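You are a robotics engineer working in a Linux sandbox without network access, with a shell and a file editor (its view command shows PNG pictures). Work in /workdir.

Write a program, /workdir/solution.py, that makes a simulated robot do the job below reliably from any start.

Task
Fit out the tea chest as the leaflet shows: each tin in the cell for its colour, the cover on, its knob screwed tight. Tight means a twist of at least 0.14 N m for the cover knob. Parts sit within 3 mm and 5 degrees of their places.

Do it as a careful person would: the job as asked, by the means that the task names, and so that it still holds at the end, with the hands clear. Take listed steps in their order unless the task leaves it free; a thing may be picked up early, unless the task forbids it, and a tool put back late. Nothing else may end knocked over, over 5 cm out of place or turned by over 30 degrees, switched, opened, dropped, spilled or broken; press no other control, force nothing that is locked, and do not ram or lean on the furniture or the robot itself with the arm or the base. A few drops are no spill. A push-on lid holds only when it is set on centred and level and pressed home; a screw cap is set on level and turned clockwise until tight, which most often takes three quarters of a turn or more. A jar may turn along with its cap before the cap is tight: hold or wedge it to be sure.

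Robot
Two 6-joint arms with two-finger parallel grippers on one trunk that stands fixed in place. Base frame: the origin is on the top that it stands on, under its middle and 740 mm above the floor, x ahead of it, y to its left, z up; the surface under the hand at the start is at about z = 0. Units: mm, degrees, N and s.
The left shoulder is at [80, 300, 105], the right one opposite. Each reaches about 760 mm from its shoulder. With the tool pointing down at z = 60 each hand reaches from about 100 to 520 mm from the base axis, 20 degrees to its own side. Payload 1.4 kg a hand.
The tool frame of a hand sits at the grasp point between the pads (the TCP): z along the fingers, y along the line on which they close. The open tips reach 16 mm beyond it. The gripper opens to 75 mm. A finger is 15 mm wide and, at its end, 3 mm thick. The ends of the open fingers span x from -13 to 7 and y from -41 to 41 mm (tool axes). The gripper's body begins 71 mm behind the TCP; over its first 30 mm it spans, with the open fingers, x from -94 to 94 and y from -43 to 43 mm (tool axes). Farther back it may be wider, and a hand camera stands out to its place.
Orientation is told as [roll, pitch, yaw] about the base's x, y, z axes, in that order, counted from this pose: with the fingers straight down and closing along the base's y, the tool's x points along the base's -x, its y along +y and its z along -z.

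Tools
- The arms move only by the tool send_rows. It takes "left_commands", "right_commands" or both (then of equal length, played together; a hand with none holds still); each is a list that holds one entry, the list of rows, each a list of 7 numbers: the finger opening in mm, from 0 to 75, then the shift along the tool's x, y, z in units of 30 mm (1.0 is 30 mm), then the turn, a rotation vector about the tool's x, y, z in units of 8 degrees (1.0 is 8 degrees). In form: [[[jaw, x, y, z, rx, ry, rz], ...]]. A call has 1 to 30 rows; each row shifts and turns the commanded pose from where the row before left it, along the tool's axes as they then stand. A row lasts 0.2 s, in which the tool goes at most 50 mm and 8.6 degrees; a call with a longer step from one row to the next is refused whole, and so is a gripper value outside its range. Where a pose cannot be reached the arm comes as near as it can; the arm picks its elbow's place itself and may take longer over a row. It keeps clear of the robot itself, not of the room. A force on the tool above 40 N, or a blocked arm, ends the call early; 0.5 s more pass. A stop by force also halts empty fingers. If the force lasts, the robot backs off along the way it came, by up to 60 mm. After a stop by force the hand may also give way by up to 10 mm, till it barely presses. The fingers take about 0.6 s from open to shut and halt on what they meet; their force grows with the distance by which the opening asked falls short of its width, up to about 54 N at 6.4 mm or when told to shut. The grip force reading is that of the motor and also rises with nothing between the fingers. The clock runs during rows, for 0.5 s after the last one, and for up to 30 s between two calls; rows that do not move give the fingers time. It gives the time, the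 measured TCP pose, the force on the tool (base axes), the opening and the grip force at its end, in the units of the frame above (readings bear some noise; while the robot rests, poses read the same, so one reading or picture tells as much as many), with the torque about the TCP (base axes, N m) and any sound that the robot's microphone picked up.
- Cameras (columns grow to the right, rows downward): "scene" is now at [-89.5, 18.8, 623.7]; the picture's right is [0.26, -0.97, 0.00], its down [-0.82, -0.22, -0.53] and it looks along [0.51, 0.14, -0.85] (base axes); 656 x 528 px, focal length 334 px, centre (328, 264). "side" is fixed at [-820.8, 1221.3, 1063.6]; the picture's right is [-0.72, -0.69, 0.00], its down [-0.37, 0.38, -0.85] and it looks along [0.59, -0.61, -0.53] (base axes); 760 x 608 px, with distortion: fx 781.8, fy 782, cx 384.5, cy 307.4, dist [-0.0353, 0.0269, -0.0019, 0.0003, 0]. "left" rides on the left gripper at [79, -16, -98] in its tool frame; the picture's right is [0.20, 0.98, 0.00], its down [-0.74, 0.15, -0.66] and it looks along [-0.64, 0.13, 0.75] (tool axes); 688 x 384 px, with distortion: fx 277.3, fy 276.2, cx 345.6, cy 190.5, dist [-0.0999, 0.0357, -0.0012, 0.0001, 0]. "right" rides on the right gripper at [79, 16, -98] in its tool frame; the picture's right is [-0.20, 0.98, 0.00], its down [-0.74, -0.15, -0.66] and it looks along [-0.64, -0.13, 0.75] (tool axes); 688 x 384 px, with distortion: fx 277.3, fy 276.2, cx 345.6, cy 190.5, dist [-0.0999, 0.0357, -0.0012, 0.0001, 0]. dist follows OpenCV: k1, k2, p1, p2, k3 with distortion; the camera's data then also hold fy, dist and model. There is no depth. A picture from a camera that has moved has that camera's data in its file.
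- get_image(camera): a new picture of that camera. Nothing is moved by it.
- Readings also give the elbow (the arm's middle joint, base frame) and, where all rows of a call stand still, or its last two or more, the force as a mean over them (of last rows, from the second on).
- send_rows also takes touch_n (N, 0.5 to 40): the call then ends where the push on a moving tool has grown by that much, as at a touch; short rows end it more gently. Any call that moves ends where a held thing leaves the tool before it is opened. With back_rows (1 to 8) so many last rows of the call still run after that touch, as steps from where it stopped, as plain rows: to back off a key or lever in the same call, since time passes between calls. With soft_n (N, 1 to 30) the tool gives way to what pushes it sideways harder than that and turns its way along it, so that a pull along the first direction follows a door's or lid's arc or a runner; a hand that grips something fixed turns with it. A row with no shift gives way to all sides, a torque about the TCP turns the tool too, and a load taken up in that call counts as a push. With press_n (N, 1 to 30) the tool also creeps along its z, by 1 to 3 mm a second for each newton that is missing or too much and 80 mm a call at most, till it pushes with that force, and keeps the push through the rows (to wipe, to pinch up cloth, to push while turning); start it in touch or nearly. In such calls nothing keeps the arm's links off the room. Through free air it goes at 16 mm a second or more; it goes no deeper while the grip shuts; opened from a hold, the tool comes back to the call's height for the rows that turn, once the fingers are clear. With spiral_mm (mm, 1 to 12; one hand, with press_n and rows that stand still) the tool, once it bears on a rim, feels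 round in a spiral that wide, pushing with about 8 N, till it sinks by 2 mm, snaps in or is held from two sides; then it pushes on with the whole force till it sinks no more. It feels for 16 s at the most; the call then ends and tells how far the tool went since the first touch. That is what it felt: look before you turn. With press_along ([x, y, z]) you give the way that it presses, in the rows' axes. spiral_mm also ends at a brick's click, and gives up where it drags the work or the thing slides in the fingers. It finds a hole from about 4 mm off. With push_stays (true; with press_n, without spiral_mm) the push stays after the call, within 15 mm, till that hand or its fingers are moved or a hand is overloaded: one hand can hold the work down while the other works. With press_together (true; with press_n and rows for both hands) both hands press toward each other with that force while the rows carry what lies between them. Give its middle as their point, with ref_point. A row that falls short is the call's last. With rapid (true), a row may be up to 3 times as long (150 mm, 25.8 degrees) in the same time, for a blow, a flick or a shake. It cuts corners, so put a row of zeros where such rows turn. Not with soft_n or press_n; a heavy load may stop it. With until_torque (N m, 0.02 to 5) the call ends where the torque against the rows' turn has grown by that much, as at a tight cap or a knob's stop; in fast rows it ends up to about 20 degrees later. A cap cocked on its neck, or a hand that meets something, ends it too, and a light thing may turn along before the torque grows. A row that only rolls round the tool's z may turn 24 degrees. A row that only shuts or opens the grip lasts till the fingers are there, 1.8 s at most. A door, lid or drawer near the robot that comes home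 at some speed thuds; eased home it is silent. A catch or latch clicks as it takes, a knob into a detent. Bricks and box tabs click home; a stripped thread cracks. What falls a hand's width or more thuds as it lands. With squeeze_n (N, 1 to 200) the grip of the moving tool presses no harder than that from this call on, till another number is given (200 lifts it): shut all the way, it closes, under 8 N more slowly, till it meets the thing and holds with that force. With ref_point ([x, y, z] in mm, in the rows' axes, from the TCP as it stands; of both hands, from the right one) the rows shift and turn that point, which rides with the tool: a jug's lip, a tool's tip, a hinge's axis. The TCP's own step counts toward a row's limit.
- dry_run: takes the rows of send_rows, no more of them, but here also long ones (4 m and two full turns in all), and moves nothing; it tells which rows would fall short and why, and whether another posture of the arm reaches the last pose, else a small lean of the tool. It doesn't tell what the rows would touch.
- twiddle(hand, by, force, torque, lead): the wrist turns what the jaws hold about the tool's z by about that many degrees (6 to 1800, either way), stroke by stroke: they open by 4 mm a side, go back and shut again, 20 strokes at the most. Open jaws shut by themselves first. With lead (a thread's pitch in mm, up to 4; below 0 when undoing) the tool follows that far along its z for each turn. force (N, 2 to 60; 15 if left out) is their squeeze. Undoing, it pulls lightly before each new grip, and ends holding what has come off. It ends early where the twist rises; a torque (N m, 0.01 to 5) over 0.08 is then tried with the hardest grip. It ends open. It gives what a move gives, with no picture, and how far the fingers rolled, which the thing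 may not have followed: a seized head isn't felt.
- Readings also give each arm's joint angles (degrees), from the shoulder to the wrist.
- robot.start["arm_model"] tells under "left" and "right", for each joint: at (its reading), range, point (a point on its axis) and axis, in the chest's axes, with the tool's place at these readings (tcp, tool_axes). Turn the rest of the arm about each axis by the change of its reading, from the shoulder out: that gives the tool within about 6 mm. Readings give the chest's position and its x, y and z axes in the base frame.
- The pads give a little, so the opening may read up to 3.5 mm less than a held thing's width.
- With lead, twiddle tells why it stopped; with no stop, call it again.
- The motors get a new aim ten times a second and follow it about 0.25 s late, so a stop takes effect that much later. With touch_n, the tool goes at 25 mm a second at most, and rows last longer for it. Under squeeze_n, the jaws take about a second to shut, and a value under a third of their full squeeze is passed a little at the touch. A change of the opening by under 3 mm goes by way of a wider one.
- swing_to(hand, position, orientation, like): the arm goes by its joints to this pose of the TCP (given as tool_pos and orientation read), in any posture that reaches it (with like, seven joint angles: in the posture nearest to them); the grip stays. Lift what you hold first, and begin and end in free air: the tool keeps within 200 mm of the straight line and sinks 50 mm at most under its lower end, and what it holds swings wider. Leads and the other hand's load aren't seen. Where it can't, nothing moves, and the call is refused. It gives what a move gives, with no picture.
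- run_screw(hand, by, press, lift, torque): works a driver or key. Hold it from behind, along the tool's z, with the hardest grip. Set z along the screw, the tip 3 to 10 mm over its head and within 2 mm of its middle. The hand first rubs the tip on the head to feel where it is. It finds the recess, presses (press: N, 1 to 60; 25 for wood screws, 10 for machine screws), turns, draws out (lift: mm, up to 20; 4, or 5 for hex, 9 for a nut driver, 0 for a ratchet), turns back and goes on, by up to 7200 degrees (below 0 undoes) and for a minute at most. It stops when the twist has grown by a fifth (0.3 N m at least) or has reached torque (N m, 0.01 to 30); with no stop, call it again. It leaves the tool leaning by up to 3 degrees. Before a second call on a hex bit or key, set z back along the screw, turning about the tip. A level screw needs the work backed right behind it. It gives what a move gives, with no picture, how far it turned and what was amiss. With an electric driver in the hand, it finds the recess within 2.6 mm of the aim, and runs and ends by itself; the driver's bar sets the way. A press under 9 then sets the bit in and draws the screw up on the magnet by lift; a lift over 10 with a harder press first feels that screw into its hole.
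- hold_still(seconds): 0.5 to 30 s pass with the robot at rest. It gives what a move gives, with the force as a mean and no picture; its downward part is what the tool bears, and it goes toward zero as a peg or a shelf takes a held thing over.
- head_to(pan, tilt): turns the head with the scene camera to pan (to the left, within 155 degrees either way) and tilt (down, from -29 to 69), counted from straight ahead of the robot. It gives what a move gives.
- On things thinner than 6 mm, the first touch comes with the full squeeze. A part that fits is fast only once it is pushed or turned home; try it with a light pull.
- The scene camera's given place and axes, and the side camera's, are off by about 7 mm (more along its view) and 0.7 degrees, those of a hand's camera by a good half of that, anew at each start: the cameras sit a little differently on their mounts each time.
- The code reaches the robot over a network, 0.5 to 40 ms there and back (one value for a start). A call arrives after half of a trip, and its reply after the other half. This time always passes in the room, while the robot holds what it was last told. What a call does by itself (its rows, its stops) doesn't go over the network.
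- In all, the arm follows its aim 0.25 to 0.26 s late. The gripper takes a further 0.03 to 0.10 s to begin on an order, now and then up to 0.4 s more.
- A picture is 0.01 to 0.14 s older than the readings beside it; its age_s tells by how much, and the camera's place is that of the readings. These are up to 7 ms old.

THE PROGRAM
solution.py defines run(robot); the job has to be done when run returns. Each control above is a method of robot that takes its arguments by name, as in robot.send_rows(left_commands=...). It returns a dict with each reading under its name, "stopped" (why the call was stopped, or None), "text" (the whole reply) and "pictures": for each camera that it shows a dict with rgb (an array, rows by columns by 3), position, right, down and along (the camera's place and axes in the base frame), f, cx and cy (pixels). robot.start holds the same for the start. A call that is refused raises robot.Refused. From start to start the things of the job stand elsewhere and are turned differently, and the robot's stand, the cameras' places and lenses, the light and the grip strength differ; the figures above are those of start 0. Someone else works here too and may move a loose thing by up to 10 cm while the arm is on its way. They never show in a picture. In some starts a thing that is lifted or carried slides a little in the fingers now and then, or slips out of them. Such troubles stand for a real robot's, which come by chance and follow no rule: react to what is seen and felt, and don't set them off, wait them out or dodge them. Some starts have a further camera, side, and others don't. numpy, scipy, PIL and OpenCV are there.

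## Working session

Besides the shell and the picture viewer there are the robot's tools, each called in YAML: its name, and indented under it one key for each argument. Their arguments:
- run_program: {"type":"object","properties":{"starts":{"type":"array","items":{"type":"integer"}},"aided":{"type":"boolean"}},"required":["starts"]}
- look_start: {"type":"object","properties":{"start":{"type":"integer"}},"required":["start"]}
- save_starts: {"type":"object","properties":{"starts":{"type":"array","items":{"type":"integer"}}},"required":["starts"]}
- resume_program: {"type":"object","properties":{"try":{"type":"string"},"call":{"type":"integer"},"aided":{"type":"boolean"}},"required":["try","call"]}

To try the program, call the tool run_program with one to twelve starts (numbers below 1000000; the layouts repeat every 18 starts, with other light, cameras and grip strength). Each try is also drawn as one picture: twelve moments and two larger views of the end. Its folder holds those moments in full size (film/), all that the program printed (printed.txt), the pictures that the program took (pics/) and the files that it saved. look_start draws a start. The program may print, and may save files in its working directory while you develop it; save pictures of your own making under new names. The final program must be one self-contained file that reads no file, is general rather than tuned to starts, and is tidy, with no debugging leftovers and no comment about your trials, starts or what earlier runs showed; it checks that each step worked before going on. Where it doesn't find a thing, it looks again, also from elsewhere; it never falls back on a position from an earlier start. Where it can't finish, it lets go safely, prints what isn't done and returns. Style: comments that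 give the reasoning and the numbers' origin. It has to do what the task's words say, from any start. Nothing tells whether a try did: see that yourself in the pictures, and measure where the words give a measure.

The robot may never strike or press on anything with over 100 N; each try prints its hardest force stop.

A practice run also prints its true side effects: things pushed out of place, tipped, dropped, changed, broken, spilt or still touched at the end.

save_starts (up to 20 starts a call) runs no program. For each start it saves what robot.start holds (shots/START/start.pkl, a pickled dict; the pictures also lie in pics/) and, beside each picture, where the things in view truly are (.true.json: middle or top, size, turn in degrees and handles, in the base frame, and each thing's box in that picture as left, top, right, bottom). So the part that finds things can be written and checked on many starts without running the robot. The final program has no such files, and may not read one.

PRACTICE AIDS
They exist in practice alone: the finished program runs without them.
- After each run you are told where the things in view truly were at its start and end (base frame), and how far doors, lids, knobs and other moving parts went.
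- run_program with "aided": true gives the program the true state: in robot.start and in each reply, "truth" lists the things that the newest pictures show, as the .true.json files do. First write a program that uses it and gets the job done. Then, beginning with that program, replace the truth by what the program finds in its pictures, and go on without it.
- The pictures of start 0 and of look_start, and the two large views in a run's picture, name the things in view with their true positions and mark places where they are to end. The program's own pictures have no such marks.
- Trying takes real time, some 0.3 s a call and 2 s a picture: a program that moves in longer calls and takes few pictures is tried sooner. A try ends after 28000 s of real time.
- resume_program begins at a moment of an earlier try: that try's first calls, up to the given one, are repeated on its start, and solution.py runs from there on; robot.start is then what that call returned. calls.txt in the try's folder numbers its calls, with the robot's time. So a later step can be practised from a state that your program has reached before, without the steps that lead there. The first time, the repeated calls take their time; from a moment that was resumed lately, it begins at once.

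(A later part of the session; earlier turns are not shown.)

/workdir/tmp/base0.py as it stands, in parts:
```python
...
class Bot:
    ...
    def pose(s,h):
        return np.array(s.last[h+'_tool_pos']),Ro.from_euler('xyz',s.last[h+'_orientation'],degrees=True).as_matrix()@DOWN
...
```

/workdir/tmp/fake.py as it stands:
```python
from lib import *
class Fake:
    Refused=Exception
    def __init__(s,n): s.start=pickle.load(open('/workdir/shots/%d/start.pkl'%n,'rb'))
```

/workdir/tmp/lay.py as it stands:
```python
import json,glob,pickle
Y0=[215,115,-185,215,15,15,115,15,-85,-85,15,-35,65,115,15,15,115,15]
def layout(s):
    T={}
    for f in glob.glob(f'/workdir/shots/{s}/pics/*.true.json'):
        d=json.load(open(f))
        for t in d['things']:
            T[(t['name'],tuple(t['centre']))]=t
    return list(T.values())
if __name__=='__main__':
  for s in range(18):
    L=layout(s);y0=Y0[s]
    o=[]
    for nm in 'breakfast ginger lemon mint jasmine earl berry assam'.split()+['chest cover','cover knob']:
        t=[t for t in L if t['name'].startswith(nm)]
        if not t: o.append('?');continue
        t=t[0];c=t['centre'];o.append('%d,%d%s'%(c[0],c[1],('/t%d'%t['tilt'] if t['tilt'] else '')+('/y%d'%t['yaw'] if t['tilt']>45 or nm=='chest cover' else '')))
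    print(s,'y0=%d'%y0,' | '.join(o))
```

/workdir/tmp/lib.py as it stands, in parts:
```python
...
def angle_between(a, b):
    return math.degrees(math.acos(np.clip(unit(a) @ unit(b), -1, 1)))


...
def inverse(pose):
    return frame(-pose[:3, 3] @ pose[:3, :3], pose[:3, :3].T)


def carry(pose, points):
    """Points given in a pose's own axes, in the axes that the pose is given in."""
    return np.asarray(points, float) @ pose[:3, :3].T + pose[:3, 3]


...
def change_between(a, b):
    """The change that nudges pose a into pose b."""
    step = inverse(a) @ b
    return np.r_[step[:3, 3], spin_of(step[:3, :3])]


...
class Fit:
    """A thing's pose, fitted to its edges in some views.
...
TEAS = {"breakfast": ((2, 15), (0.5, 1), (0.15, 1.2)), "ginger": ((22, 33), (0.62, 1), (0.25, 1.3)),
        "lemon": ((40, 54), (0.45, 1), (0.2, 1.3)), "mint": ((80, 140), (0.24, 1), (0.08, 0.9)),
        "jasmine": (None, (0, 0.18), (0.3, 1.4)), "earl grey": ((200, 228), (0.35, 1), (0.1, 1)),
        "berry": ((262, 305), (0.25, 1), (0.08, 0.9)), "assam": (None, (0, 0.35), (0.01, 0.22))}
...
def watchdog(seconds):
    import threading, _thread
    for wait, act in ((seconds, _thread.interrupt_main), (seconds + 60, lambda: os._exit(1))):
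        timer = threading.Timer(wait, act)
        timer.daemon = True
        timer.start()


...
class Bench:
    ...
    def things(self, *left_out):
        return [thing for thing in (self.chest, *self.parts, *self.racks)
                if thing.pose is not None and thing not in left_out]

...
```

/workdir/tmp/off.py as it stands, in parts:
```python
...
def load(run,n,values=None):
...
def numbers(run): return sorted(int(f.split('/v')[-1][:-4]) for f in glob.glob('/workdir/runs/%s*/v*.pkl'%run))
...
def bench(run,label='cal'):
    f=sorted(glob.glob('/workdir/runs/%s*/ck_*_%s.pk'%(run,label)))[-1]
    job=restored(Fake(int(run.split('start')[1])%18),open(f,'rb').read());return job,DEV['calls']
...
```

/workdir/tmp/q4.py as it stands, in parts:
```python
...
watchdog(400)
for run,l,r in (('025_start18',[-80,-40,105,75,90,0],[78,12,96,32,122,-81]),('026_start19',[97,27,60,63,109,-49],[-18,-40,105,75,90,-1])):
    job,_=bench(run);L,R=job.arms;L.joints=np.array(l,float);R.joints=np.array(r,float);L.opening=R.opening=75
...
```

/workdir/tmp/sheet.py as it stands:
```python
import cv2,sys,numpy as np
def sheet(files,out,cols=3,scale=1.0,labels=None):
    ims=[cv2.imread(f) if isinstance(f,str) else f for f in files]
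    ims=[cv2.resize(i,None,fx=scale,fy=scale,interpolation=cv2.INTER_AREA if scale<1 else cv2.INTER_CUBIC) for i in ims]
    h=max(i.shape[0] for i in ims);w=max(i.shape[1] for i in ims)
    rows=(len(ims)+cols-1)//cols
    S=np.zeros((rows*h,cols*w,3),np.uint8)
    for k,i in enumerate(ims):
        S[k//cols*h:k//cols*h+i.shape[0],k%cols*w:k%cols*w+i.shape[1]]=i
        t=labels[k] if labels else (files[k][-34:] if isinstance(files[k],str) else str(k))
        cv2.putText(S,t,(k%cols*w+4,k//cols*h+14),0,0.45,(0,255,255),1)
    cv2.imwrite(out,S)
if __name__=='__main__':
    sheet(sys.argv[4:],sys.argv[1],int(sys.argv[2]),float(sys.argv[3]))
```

```bash
cd /workdir/tmp && OMP_NUM_THREADS=1 python3 q5.py > o1.txt; paste - - - < o1.txt
```

```text
18 277 brea 0 | 60/82 43/52 | 64/80 6/22	18 297 ging 14 | 55/82 35/50 | 50/80 8/21	18 318 lemo 0 | 76/80 43/51 | 76/80 6/21
18 344 mint 0 | 59/80 43/51 | 57/80 3/21	18 364 jasm 0 | 63/76 49/53 | 64/76 5/23	18 387 earl 0 | 66/82 46/52 | 65/82 3/22
18 403 earl 0 | 62/80 45/51 | 60/80 8/20	18 423 berr 0 | 66/80 38/51 | 66/80 5/20	18 443 assa 0 | 65/80 47/51 | 66/80 10/21
21 337 brea 0 | 31/68 14/23 | 35/69 13/23	21 340 brea 0 | 31/68 16/24 | 38/70 14/23	21 363 ging 0 | 62/80 35/51 | 63/80 3/21
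21 395 ging 0 | 74/82 38/53 | 75/80 2/23	21 415 lemo 0 | 81/82 47/53 | 79/80 5/23	21 435 mint 0 | 58/80 42/53 | 61/80 3/23
21 458 jasm 0 | 77/82 46/52 | 65/80 11/22	21 479 earl 0 | 59/69 40/53 | 62/69 4/23	21 482 earl 0 | 62/72 40/53 | 68/74 2/23
21 504 berr 0 | 62/66 37/53 | 63/66 7/18	21 553 assa 0 | 52/82 43/52 | 50/80 12/22	19 274 brea 0 | 51/56 15/24 | 48/56 5/9
19 298 ging 14 | 66/82 38/49 | 45/80 20/21	19 319 lemo 0 | 74/77 48/53 | 72/75 9/23	19 348 mint 13 | 64/80 42/47 | 73/80 10/15
19 351 mint 13 | 62/82 39/50 | 54/80 14/21	23 280 brea 0 | 30/68 36/53 | 37/70 11/23	23 286 brea 0 | 50/53 16/23 | 50/53 1/4
23 303 brea 90 | 61/75 15/23 | 63/76 2/23	23 308 brea 90 | 64/80 41/50 | 64/80 10/20	23 367 ging 0 | 73/80 47/53 | 75/80 9/23
23 387 lemo 0 | 64/80 39/51 | 69/82 14/21	23 409 mint 0 | 59/80 47/52 | 72/80 6/22	23 432 jasm 90 | 76/78 23/24 | 76/78 5/24
23 448 jasm 90 | 73/80 46/49 | 72/80 10/19	23 468 earl 0 | 62/80 39/52 | 62/80 5/23	23 492 berr 0 | 68/82 43/52 | 68/82 7/22
23 515 assa 0 | 69/80 47/52 | 71/80 3/22	24 273 brea 0 | 54/56 12/23 | 53/56 4/7	24 298 ging 0 | 63/68 38/53 | 62/66 3/23
24 320 lemo 0 | 76/80 48/52 | 76/80 3/22	24 356 mint 12 | 65/80 36/53 | 68/80 8/23	24 377 jasm 0 | 60/69 52/53 | 61/71 8/23
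24 397 earl 11 | 65/78 39/53 | 68/80 4/23	24 429 berr 0 | 73/80 38/52 | 73/80 7/22	24 454 assa 0 | 66/82 50/52 | 69/80 3/23
26 294 brea 0 | 62/82 45/53 | 64/82 11/22	26 316 ging 0 | 68/80 49/53 | 67/80 7/23	26 338 lemo 0 | 79/82 46/51 | 82/82 8/21
26 357 lemo 0 | 78/82 46/51 | 82/82 8/21	26 379 mint 90 | 70/80 16/24 | 61/82 23/54	26 397 mint 90 | 76/82 47/50 | 76/82 10/19
26 418 jasm 13 | 78/82 44/50 | 80/82 13/20	26 442 earl 90 | 75/80 16/21 | 75/82 10/51	26 460 earl 90 | 67/82 36/50 | 67/82 9/20
26 476 earl 0 | 55/80 40/52 | 61/80 2/22	26 499 berr 0 | 72/80 47/52 | 72/80 4/22	26 523 assa 0 | 58/82 50/52 | 58/80 6/22
29 273 brea 0 | 76/80 45/53 | 76/80 5/23	29 299 ging 0 | 69/80 41/53 | 69/80 7/23	29 324 lemo 0 | 57/80 38/52 | 58/80 2/22
29 347 mint 0 | 59/82 38/52 | 59/82 4/22	29 372 jasm 90 | 66/82 43/50 | 68/82 6/20	29 381 jasm 90 | 69/82 46/50 | 72/82 7/20
29 389 jasm 90 | 60/80 46/51 | 67/80 4/21	29 395 jasm 90 | 69/80 38/48 | 68/80 8/19	29 406 jasm 90 | 66/78 18/24 | 64/82 4/24
29 421 jasm 90 | 59/82 42/49 | 65/82 5/20	29 443 earl 0 | 56/80 44/53 | 66/80 6/23	29 489 berr 0 | 68/82 46/52 | 70/82 3/22
29 514 assa 15 | 72/80 46/53 | 72/80 4/23	33 286 brea 0 | 66/82 42/51 | 68/82 7/21	33 314 ging 90 | 62/80 12/24 | 68/80 8/24
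33 330 ging 90 | 76/82 37/50 | 77/82 8/20	33 356 lemo 0 | 79/82 47/52 | 78/80 3/22	33 379 mint 90 | 67/78 21/24 | 68/80 7/24
33 394 mint 90 | 75/80 34/49 | 76/80 11/19	33 425 jasm 0 | 68/80 47/52 | 74/82 4/22	33 446 earl 0 | 66/80 44/52 | 71/82 2/22
33 467 berr 0 | 64/80 40/53 | 63/80 5/23	33 493 assa 0 | 73/80 48/52 | 75/80 2/22	
```

```bash
cd /workdir && grep -h -B1 "confirm" runs/02[56]*/log.txt | grep refit | sed 's/  */ /g'; echo; for d in runs/02[56]*; do grep -h -B1 "CHECKPOINT" $d/log.txt | grep refit | awk '{for(i=1;i<=NF;i++) if($i=="merit") printf "%s:%s/%s/%s ", substr($4,1,3),substr($(i+1),3),substr($(i+3),3),$(i+5)}'; echo; done; C=2 S=1 ./pv 026_start29 465 468 026_start33 349 417
```

```text
[465 721] refit earl grey tin [ 1.6 0.4 0.5 0.7 0.3 -0. ] 80 merit 0.15 share 0.82 exposed 0.73 [0.82]
[468 724] refit earl grey tin [ 1.2 0.1 -0.5 0.3 0.1 -0. ] 61 merit 0.15 share 0.66 exposed 0.68 [0.66]
[349 520] refit ginger tin [ 2.1 -0.5 -2.9 0.7 -0.2 0. ] 85 merit 0.00 share 0.69 exposed 0.97 [0.69]
[417 630] refit mint tin [ 3.5 1. -5.1 0.2 -0.9 0. ] 86 merit 0.11 share 0.72 exposed 0.95 [0.72]
[485 727] refit berry tin [ 0.1 0.3 0.2 0.5 0.4 -0. ] 83 merit 0.00 share 0.85 exposed 0.74 [0.85]

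lon:39/97/0.16 sho:43/00/0.17 sho:38/00/0.15 sho:41/00/0.16 bre:93/93/0.74 gin:89/89/0.87 lem:88/88/0.90 min:88/88/0.91 jas:89/89/0.80 ear:93/93/0.82 ber:94/94/0.84 ass:92/92/0.84 cov:50/83/0.24 kno:92/92/1.00 
lon:55/97/0.22 sho:48/00/0.19 sho:50/00/0.20 sho:38/00/0.15 bre:86/86/0.64 gin:94/94/0.68 lem:96/96/0.70 min:89/89/0.72 jas:88/88/0.75 ear:91/91/0.65 ber:19/83/0.74 ass:63/91/0.73 cov:45/76/0.23 kno:95/95/1.00 
lon:44/97/0.18 sho:43/00/0.17 sho:41/00/0.16 sho:43/00/0.17 bre:77/77/0.63 gin:90/90/0.82 lem:48/74/0.74 min:85/85/0.90 
lon:35/00/0.14 sho:55/00/0.22 sho:53/00/0.21 sho:53/00/0.21 bre:39/82/1.00 gin:98/98/0.65 lem:93/93/0.90 min:97/97/0.73 jas:00/00/1.00 ear:74/96/0.74 ber:71/90/0.80 ass:96/96/0.69 cov:53/82/0.26 kno:88/88/1.00 
lon:51/97/0.21 sho:36/00/0.14 sho:43/00/0.17 sho:41/00/0.16 bre:40/67/0.64 gin:27/67/0.74 lem:95/95/0.76 min:97/97/0.65 jas:86/86/0.73 ear:54/88/0.74 ber:52/85/0.73 ass:67/92/0.74 cov:48/83/0.23 kno:97/97/1.00 
lon:27/00/0.11 sho:46/00/0.18 sho:48/00/0.19 sho:46/00/0.18 bre:88/88/0.73 gin:62/91/0.74 lem:92/92/0.86 min:21/84/0.97 jas:88/88/0.78 ear:77/86/0.74 ber:91/91/0.71 ass:83/97/0.73 cov:50/81/0.24 kno:00/00/1.00 
lon:22/89/0.10 sho:43/00/0.17 sho:43/00/0.17 sho:41/00/0.16 bre:52/84/0.74 gin:65/87/0.74 lem:88/88/0.75 min:83/83/0.82 jas:87/87/1.00 ear:39/74/0.73 ber:37/83/0.75 ass:29/83/0.76 cov:49/85/0.23 kno:86/86/1.00 
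lon:24/94/0.10 sho:67/00/0.27 sho:75/00/0.30 sho:65/00/0.26 bre:92/92/0.90 gin:57/57/0.56 lem:91/91/0.76 min:80/80/0.84 jas:87/87/0.75 ear:63/91/0.74 ber:83/83/0.63 ass:95/95/0.71 cov:54/86/0.25 kno:94/94/1.00 
```

View /workdir/tmp/a.png

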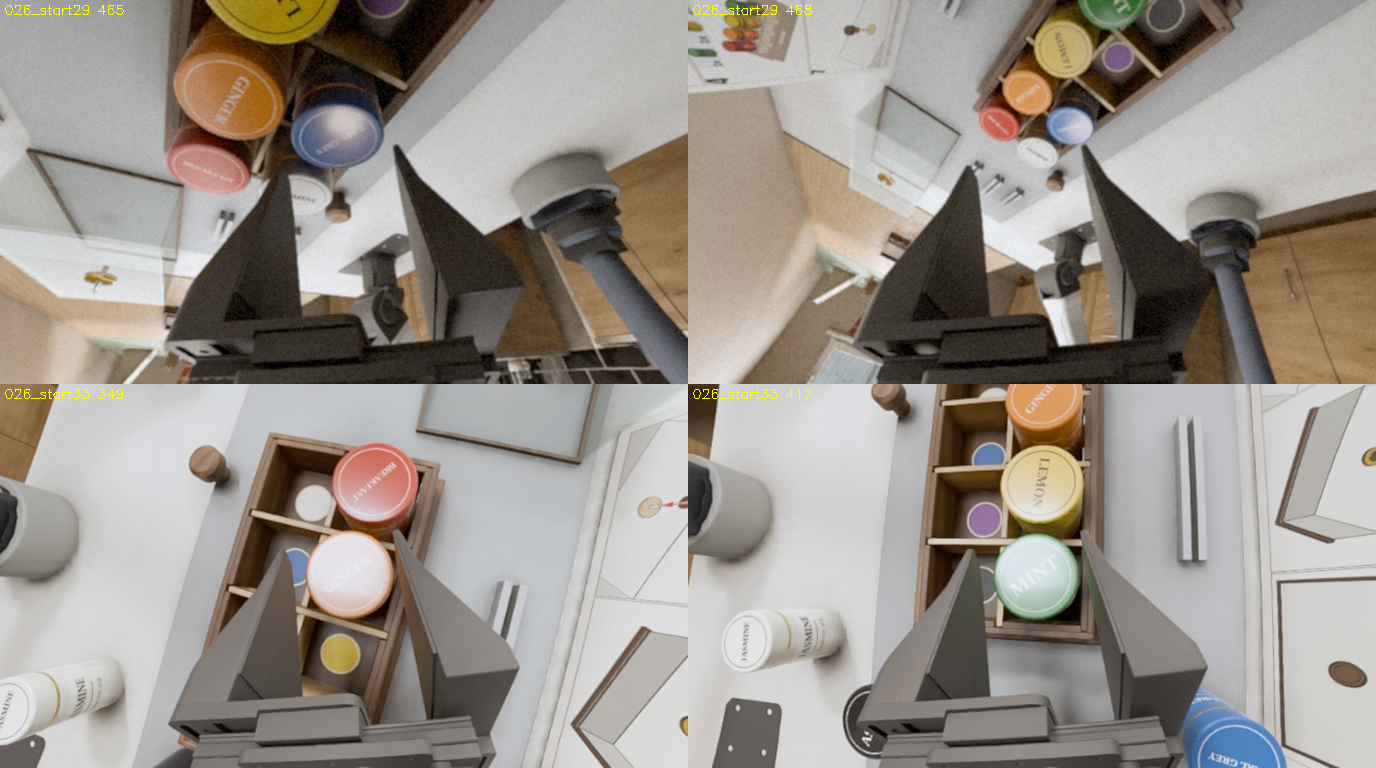

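```bash
cd /workdir && grep -E "assam" runs/025_start21/log.txt | sed 's/  */ /g; s/array//g' | cut -c1-170; cd tmp; cat > q6.py <<'EOF'
from off import *
watchdog(400)
job,_=bench('026_start19','heldminttin')
arm=job.holder;p=arm.load
for n in (361,):
  v=load('026_start19',n)
  g=v.d['tool']@arm.grip
  print([(t['centre'],t['tilt']) for t in v.d['truth'] if 'mint' in t['name']],angle_between(g[:3,2],Z))
  for d in ([2.5,.4,2.5,.3,2.5,.2],[2.5,1.5,2.5,2.5,2.5,.2],[10,.4,10,.3,10,.2]):
    f=Fit(p,[v],g,d,job.things(p));print(change_between(g,f.pose),f.count,f.share,angle_between(f.pose[:3,2],Z),carry(inverse(g)@f.pose,-35*Z))
for run in ('026_start24','026_start33'):
 for name in TEAS:
  job,n0=bench(run,'held%stin'%name.replace(' ',''));arm=job.holder;p=arm.load
  n=min(k for k in numbers(run) if k>n0);v=load(run,n);g=v.d['tool']@arm.grip
  out=[]
  for d in ([2.5,.4,2.5,.3,2.5,.2],[2.5,1.5,2.5,2.5,2.5,.2]):
    f=Fit(p,[v],g,d,job.things(p));out+=[change_between(g,f.pose)[[1,3]].round(1),'%.2f'%f.share,carry(inverse(g)@f.pose,-35*Z)[:2].round(1),round(angle_between(f.pose[:3,2],Z),1),'|']
  print(name[:4],v.d['opening'],*out,[t['tilt'] for t in v.d['truth'] if name in t['name']])
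EOF
OMP_NUM_THREADS=1 python3 q6.py
```

```text
[122 193] borne assam tin [171. 257. 35.] 0 [16 17 10 18] [1.14 1.03 1.01 0.92] [0.42 0.34 0.55 0.77] -> 0.48
[122 193] borne assam tin [171. 257. 35.] 180 [16 17 10 18] [1.14 1.03 1.01 0.92] [0.4 0.47 0.62 0.64] -> 0.49
[122 193] borne assam tin [ 71. 246. 35.] 180 [20 26 6 7] [0.37 0.36 0.34 0.32] [0.07 0.17 0.32 0.45] -> 0.20
[122 193] borne assam tin [ 68. -246. 24.] 90 [21 22 28 20] [0.44 0.41 0.32 0.31] [0.4 0.4 0.69 0.04] -> 0.32
[122 193] spot assam tin 0.49 (([170.23, 261.09, 34.74]), ([ 0., 0., -1.]))
[130 234] borne assam tin [171. 257. 35.] 0 [16 17 10 36] [1.14 1.03 1.01 0.94] [0.42 0.34 0.55 0.01] -> 0.31
[130 234] borne assam tin [171. 257. 35.] 180 [16 17 10 36] [1.14 1.03 1.01 0.94] [0.4 0.47 0.62 0. ] -> 0.36
[130 234] spot assam tin 0.36 (([170.19, 261. , 35.06]), ([-0. , 0.01, -1. ]))
[130 234] borne assam tin [171. 257. 35.] 0 [16 17 10 36] [1.14 1.03 1.01 0.94] [0.42 0.34 0.55 0.01] -> 0.31
[130 234] borne assam tin [171. 257. 35.] 180 [16 17 10 36] [1.14 1.03 1.01 0.94] [0.4 0.47 0.62 0. ] -> 0.36
[130 234] borne assam tin [ 71. 246. 35.] 180 [36 20 26 6] [0.47 0.37 0.36 0.34] [0.22 0.07 0.17 0.32] -> 0.16
[130 234] borne assam tin [ 68. -246. 24.] 90 [21 22 28 20] [0.44 0.41 0.32 0.31] [0.4 0.4 0.69 0.04] -> 0.32
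[130 234] spot assam tin 0.36 (([170.19, 261. , 35.06]), ([-0. , 0.01, -1. ]))
[137 261] borne assam tin [171. 257. 35.] 0 [16 17 37 10] [1.14 1.03 1.01 1.01] [0.42 0.34 0.11 0.55] -> 0.33
[137 261] borne assam tin [167. 261. 35.] 180 [16 17 37 10] [1.15 1.03 1.01 1.01] [0.4 0.47 0.11 0.62] -> 0.37
[137 261] spot assam tin 0.37 (([170.19, 261.02, 35.08]), ([-0. , 0.01, -1. ]))
[180 337] borne assam tin [171. 257. 35.] 0 [16 17 37 10] [1.14 1.03 1.01 1.01] [0.42 0.34 0.11 0.55] -> 0.33
[180 337] borne assam tin [-23. -49. 35.] 0 [42 49 28 47] [0.51 0.31 0.31 0.31] [0.54 0.54 0.41 0.31] -> 0.38
[180 337] borne assam tin [171. 257. 35.] 180 [16 17 37 10] [1.14 1.03 1.01 1.01] [0.4 0.47 0.11 0.62] -> 0.37
[180 337] borne assam tin [-23. -49. 35.] 180 [42 28 47 49] [0.45 0.25 0.25 0.24] [0.63 0.74 0.67 0.59] -> 0.52
[180 337] spot assam tin 0.52 (([-21.42, -41.16, 35.38]), ([-0.1 , 0.16, -0.98]))
[186 367] borne assam tin [-23. -49. 35.] 0 [42 49 28 47] [0.51 0.31 0.31 0.31] [0.54 0.54 0.41 0.31] -> 0.38
[186 367] borne assam tin [-23. -49. 35.] 180 [42 28 47 49] [0.45 0.25 0.25 0.24] [0.63 0.74 0.67 0.59] -> 0.52
[186 367] borne assam tin [ 5. -54. 24.] 90 [42 43 30 51] [0.58 0.32 0.31 0.29] [0.15 0.55 0.25 0.12] -> 0.21
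[186 367] borne assam tin [ 1. -58. 24.] 90 [42 43 30 49] [0.61 0.36 0.35 0.33] [0.31 0.36 0.35 0.14] -> 0.25
[186 367] borne assam tin [-23. -49. 24.] 90 [42 49 30 28] [0.66 0.33 0.33 0.28] [0.33 0.39 0.4 0. ] -> 0.25
[186 367] borne assam tin [-19. -57. 24.] 90 [42 49 28 30] [0.66 0.32 0.31 0.31] [0.06 0.04 0.03 0.05] -> 0.04
[186 367] spot assam tin 0.52 (([-21.42, -41.16, 35.38]), ([-0.1 , 0.16, -0.98]))
[530 848] plan assam tin 0 inf
[530 848] SETBACK no hold brings the assam tin to its place [([171.0, 272.0, 35.0], -84.0, 0)]
[540 861] borne assam tin [171. 253. 35.] 0 [0 1 2] [0.7 0.7 0.69] [0.85 0.79 0.68] -> 0.68
[540 861] spot assam tin 0.68 (([169.58, 259.11, 33.93]), ([ 0. , -0.01, 1. ]))
[548 872] borne assam tin [171. 257. 35.] 0 [3 4 0 1] [0.98 0.93 0.69 0.69] [0.84 0.69 0.86 0.8 ] -> 0.73
[548 872] spot assam tin 0.73 (([170.33, 259.43, 35.24]), ([ 0. , -0.01, 1. ]))
[548 872] plan assam tin 19 5.4 left home tilt 0 [ 2. 0. 33.] [ 7. -25. 137. 70. 91. 24.] [ 42. 7. 106. 68. 90. -96.]
[553 884] refit assam tin [-1.4 -1.1 0.3 0.4 0.4 -0. ] 101 merit 0.57 share 0.75 exposed 1.00 [0.7 0.75 0.61 0.58]
[557 890] CHECKPOINT held assam tin real 700 cpu 218 mem 394
[561 898] load assam tin [-1.28 -0.01 0.75 0.32 0.37 -0. ] 80 0.75 [0.11 0.05 0.15 0.09 0.14 0.2 ] w 46.8
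[569 907] refit assam tin [ 1.7 0.5 0.6 -0.4 -0.1 -0. ] 89 merit 0.63 share 0.91 exposed 0.73 [0.91]
[569 907] CHECKPOINT assam tin real 712 cpu 219 mem 394
[572 910] refit assam tin [ 0.5 1.9 -0.4 0.1 0.2 -0. ] 39 merit 0.44 share 0.65 exposed 0.44 [0.65]
[575 914] refit assam tin [-0.7 -0.5 0.2 0.1 -0.1 0. ] 36 merit 0.67 share 0.75 exposed 0.36 [0.75]
[578 918] refit assam tin [ 0.1 -0.3 0. 0.1 -0.4 0. ] 39 merit 0.73 share 0.91 exposed 0.32 [0.91]
[([367.0, 32.0, 101.0], 7)] 0.3880591634122542
[-0.33  0.21 -1.1  -0.61  0.37 -0.  ] 86 0.8431372549019608 0.7927340765784013 [ -0.55  -0.16 -36.1 ]
[ 1.69 -1.9  -0.17 -4.95 -3.51 -0.  ] 92 0.9387755102040817 6.420984047750936 [  3.83  -4.92 -34.98]
[-0.31  0.21 -1.09 -0.6   0.37 -0.  ] 86 0.8349514563106796 0.7909000547568321 [ -0.54  -0.16 -36.09]
brea 46.5 [ 0.2 -0.2] 0.82 [0.2 0.1] 0.9 | [0.1 0.4] 0.91 [-0.9  0.4] 2.1 | [1]
ging 46.7 [0.5 0.1] 0.89 [-0.7  0.5] 0.8 | [0.5 0.1] 0.89 [-0.7  0.5] 0.8 | [0]
lemo 46.5 [-0.3 -0.1] 0.98 [-0.5 -0.3] 0.3 | [-0.3 -0.1] 0.98 [-0.5 -0.4] 0.3 | [1]
mint 46.5 [-0.3 -0.1] 0.87 [ 0.1 -0.3] 0.2 | [-0.3 -0.1] 0.87 [ 0.1 -0.3] 0.2 | [1]
jasm 46.5 [-0.2  0.5] 0.96 [0.4 0.1] 1.1 | [-0.2  0.6] 0.97 [0.4 0.2] 1.2 | [1]
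earl 46.5 [0.4 0.2] 0.94 [0.1 0.5] 0.6 | [0.4 0.2] 0.94 [0.1 0.5] 0.6 | [0]
berr 46.7 [0.3 0.2] 0.78 [-0.4  0.4] 0.5 | [0.3 0.2] 0.78 [-0.4  0.4] 0.5 | [0]
assa 46.7 [0.3 0.2] 0.81 [0.4 0.4] 0.8 | [0.3 0.2] 0.81 [0.4 0.4] 0.8 | [1]
brea 46.8 [0.1 0.2] 0.93 [-0.9  0.2] 0.2 | [0.1 0.2] 0.92 [-0.9  0.2] 0.2 | [0]
ging 46.6 [-0.1 -0.1] 0.50 [-2.7 -0.1] 0.7 | [-0.2 -0.4] 0.70 [-1.6 -0.5] 0.4 | [0]
lemo 46.6 [-0.3 -0.4] 0.84 [-1.  -0.5] 0.3 | [-0.3 -0.5] 0.85 [-1.  -0.5] 0.3 | [1]
mint 46.6 [0.  0.1] 0.66 [-1.3  0. ] 0.7 | [-0.2 -0.3] 0.64 [-1.6 -0.4] 1.0 | [1]
jasm 46.8 [0.4 0.8] 0.98 [0.2 0.9] 1.1 | [0.4 0.9] 0.98 [0.3 1. ] 1.2 | [2]
earl 46.6 [0.  0.1] 0.86 [0.2 0.1] 0.3 | [0.  0.1] 0.86 [0.2 0.1] 0.3 | [1]
berr 46.8 [0.2 0.4] 0.82 [0.5 0.4] 0.2 | [0.2 0.4] 0.81 [0.5 0.4] 0.2 | [1]
assa 46.8 [-0.2 -0.6] 0.85 [ 0.4 -0.6] 0.9 | [-0.2 -0.7] 0.85 [ 0.4 -0.6] 0.9 | [1]
```

```bash
cd /workdir && ls runs/025_start21/v1[0-4]*.pkl | sed 's/.*\/v//; s/.pkl//' | tr '\n' ' '; C=2 S=1 ./pv 025_start21 127 130 134 137
```

```text
100 104 107 110 113 116 119 122 126 130 133 137 139 143 146 
```

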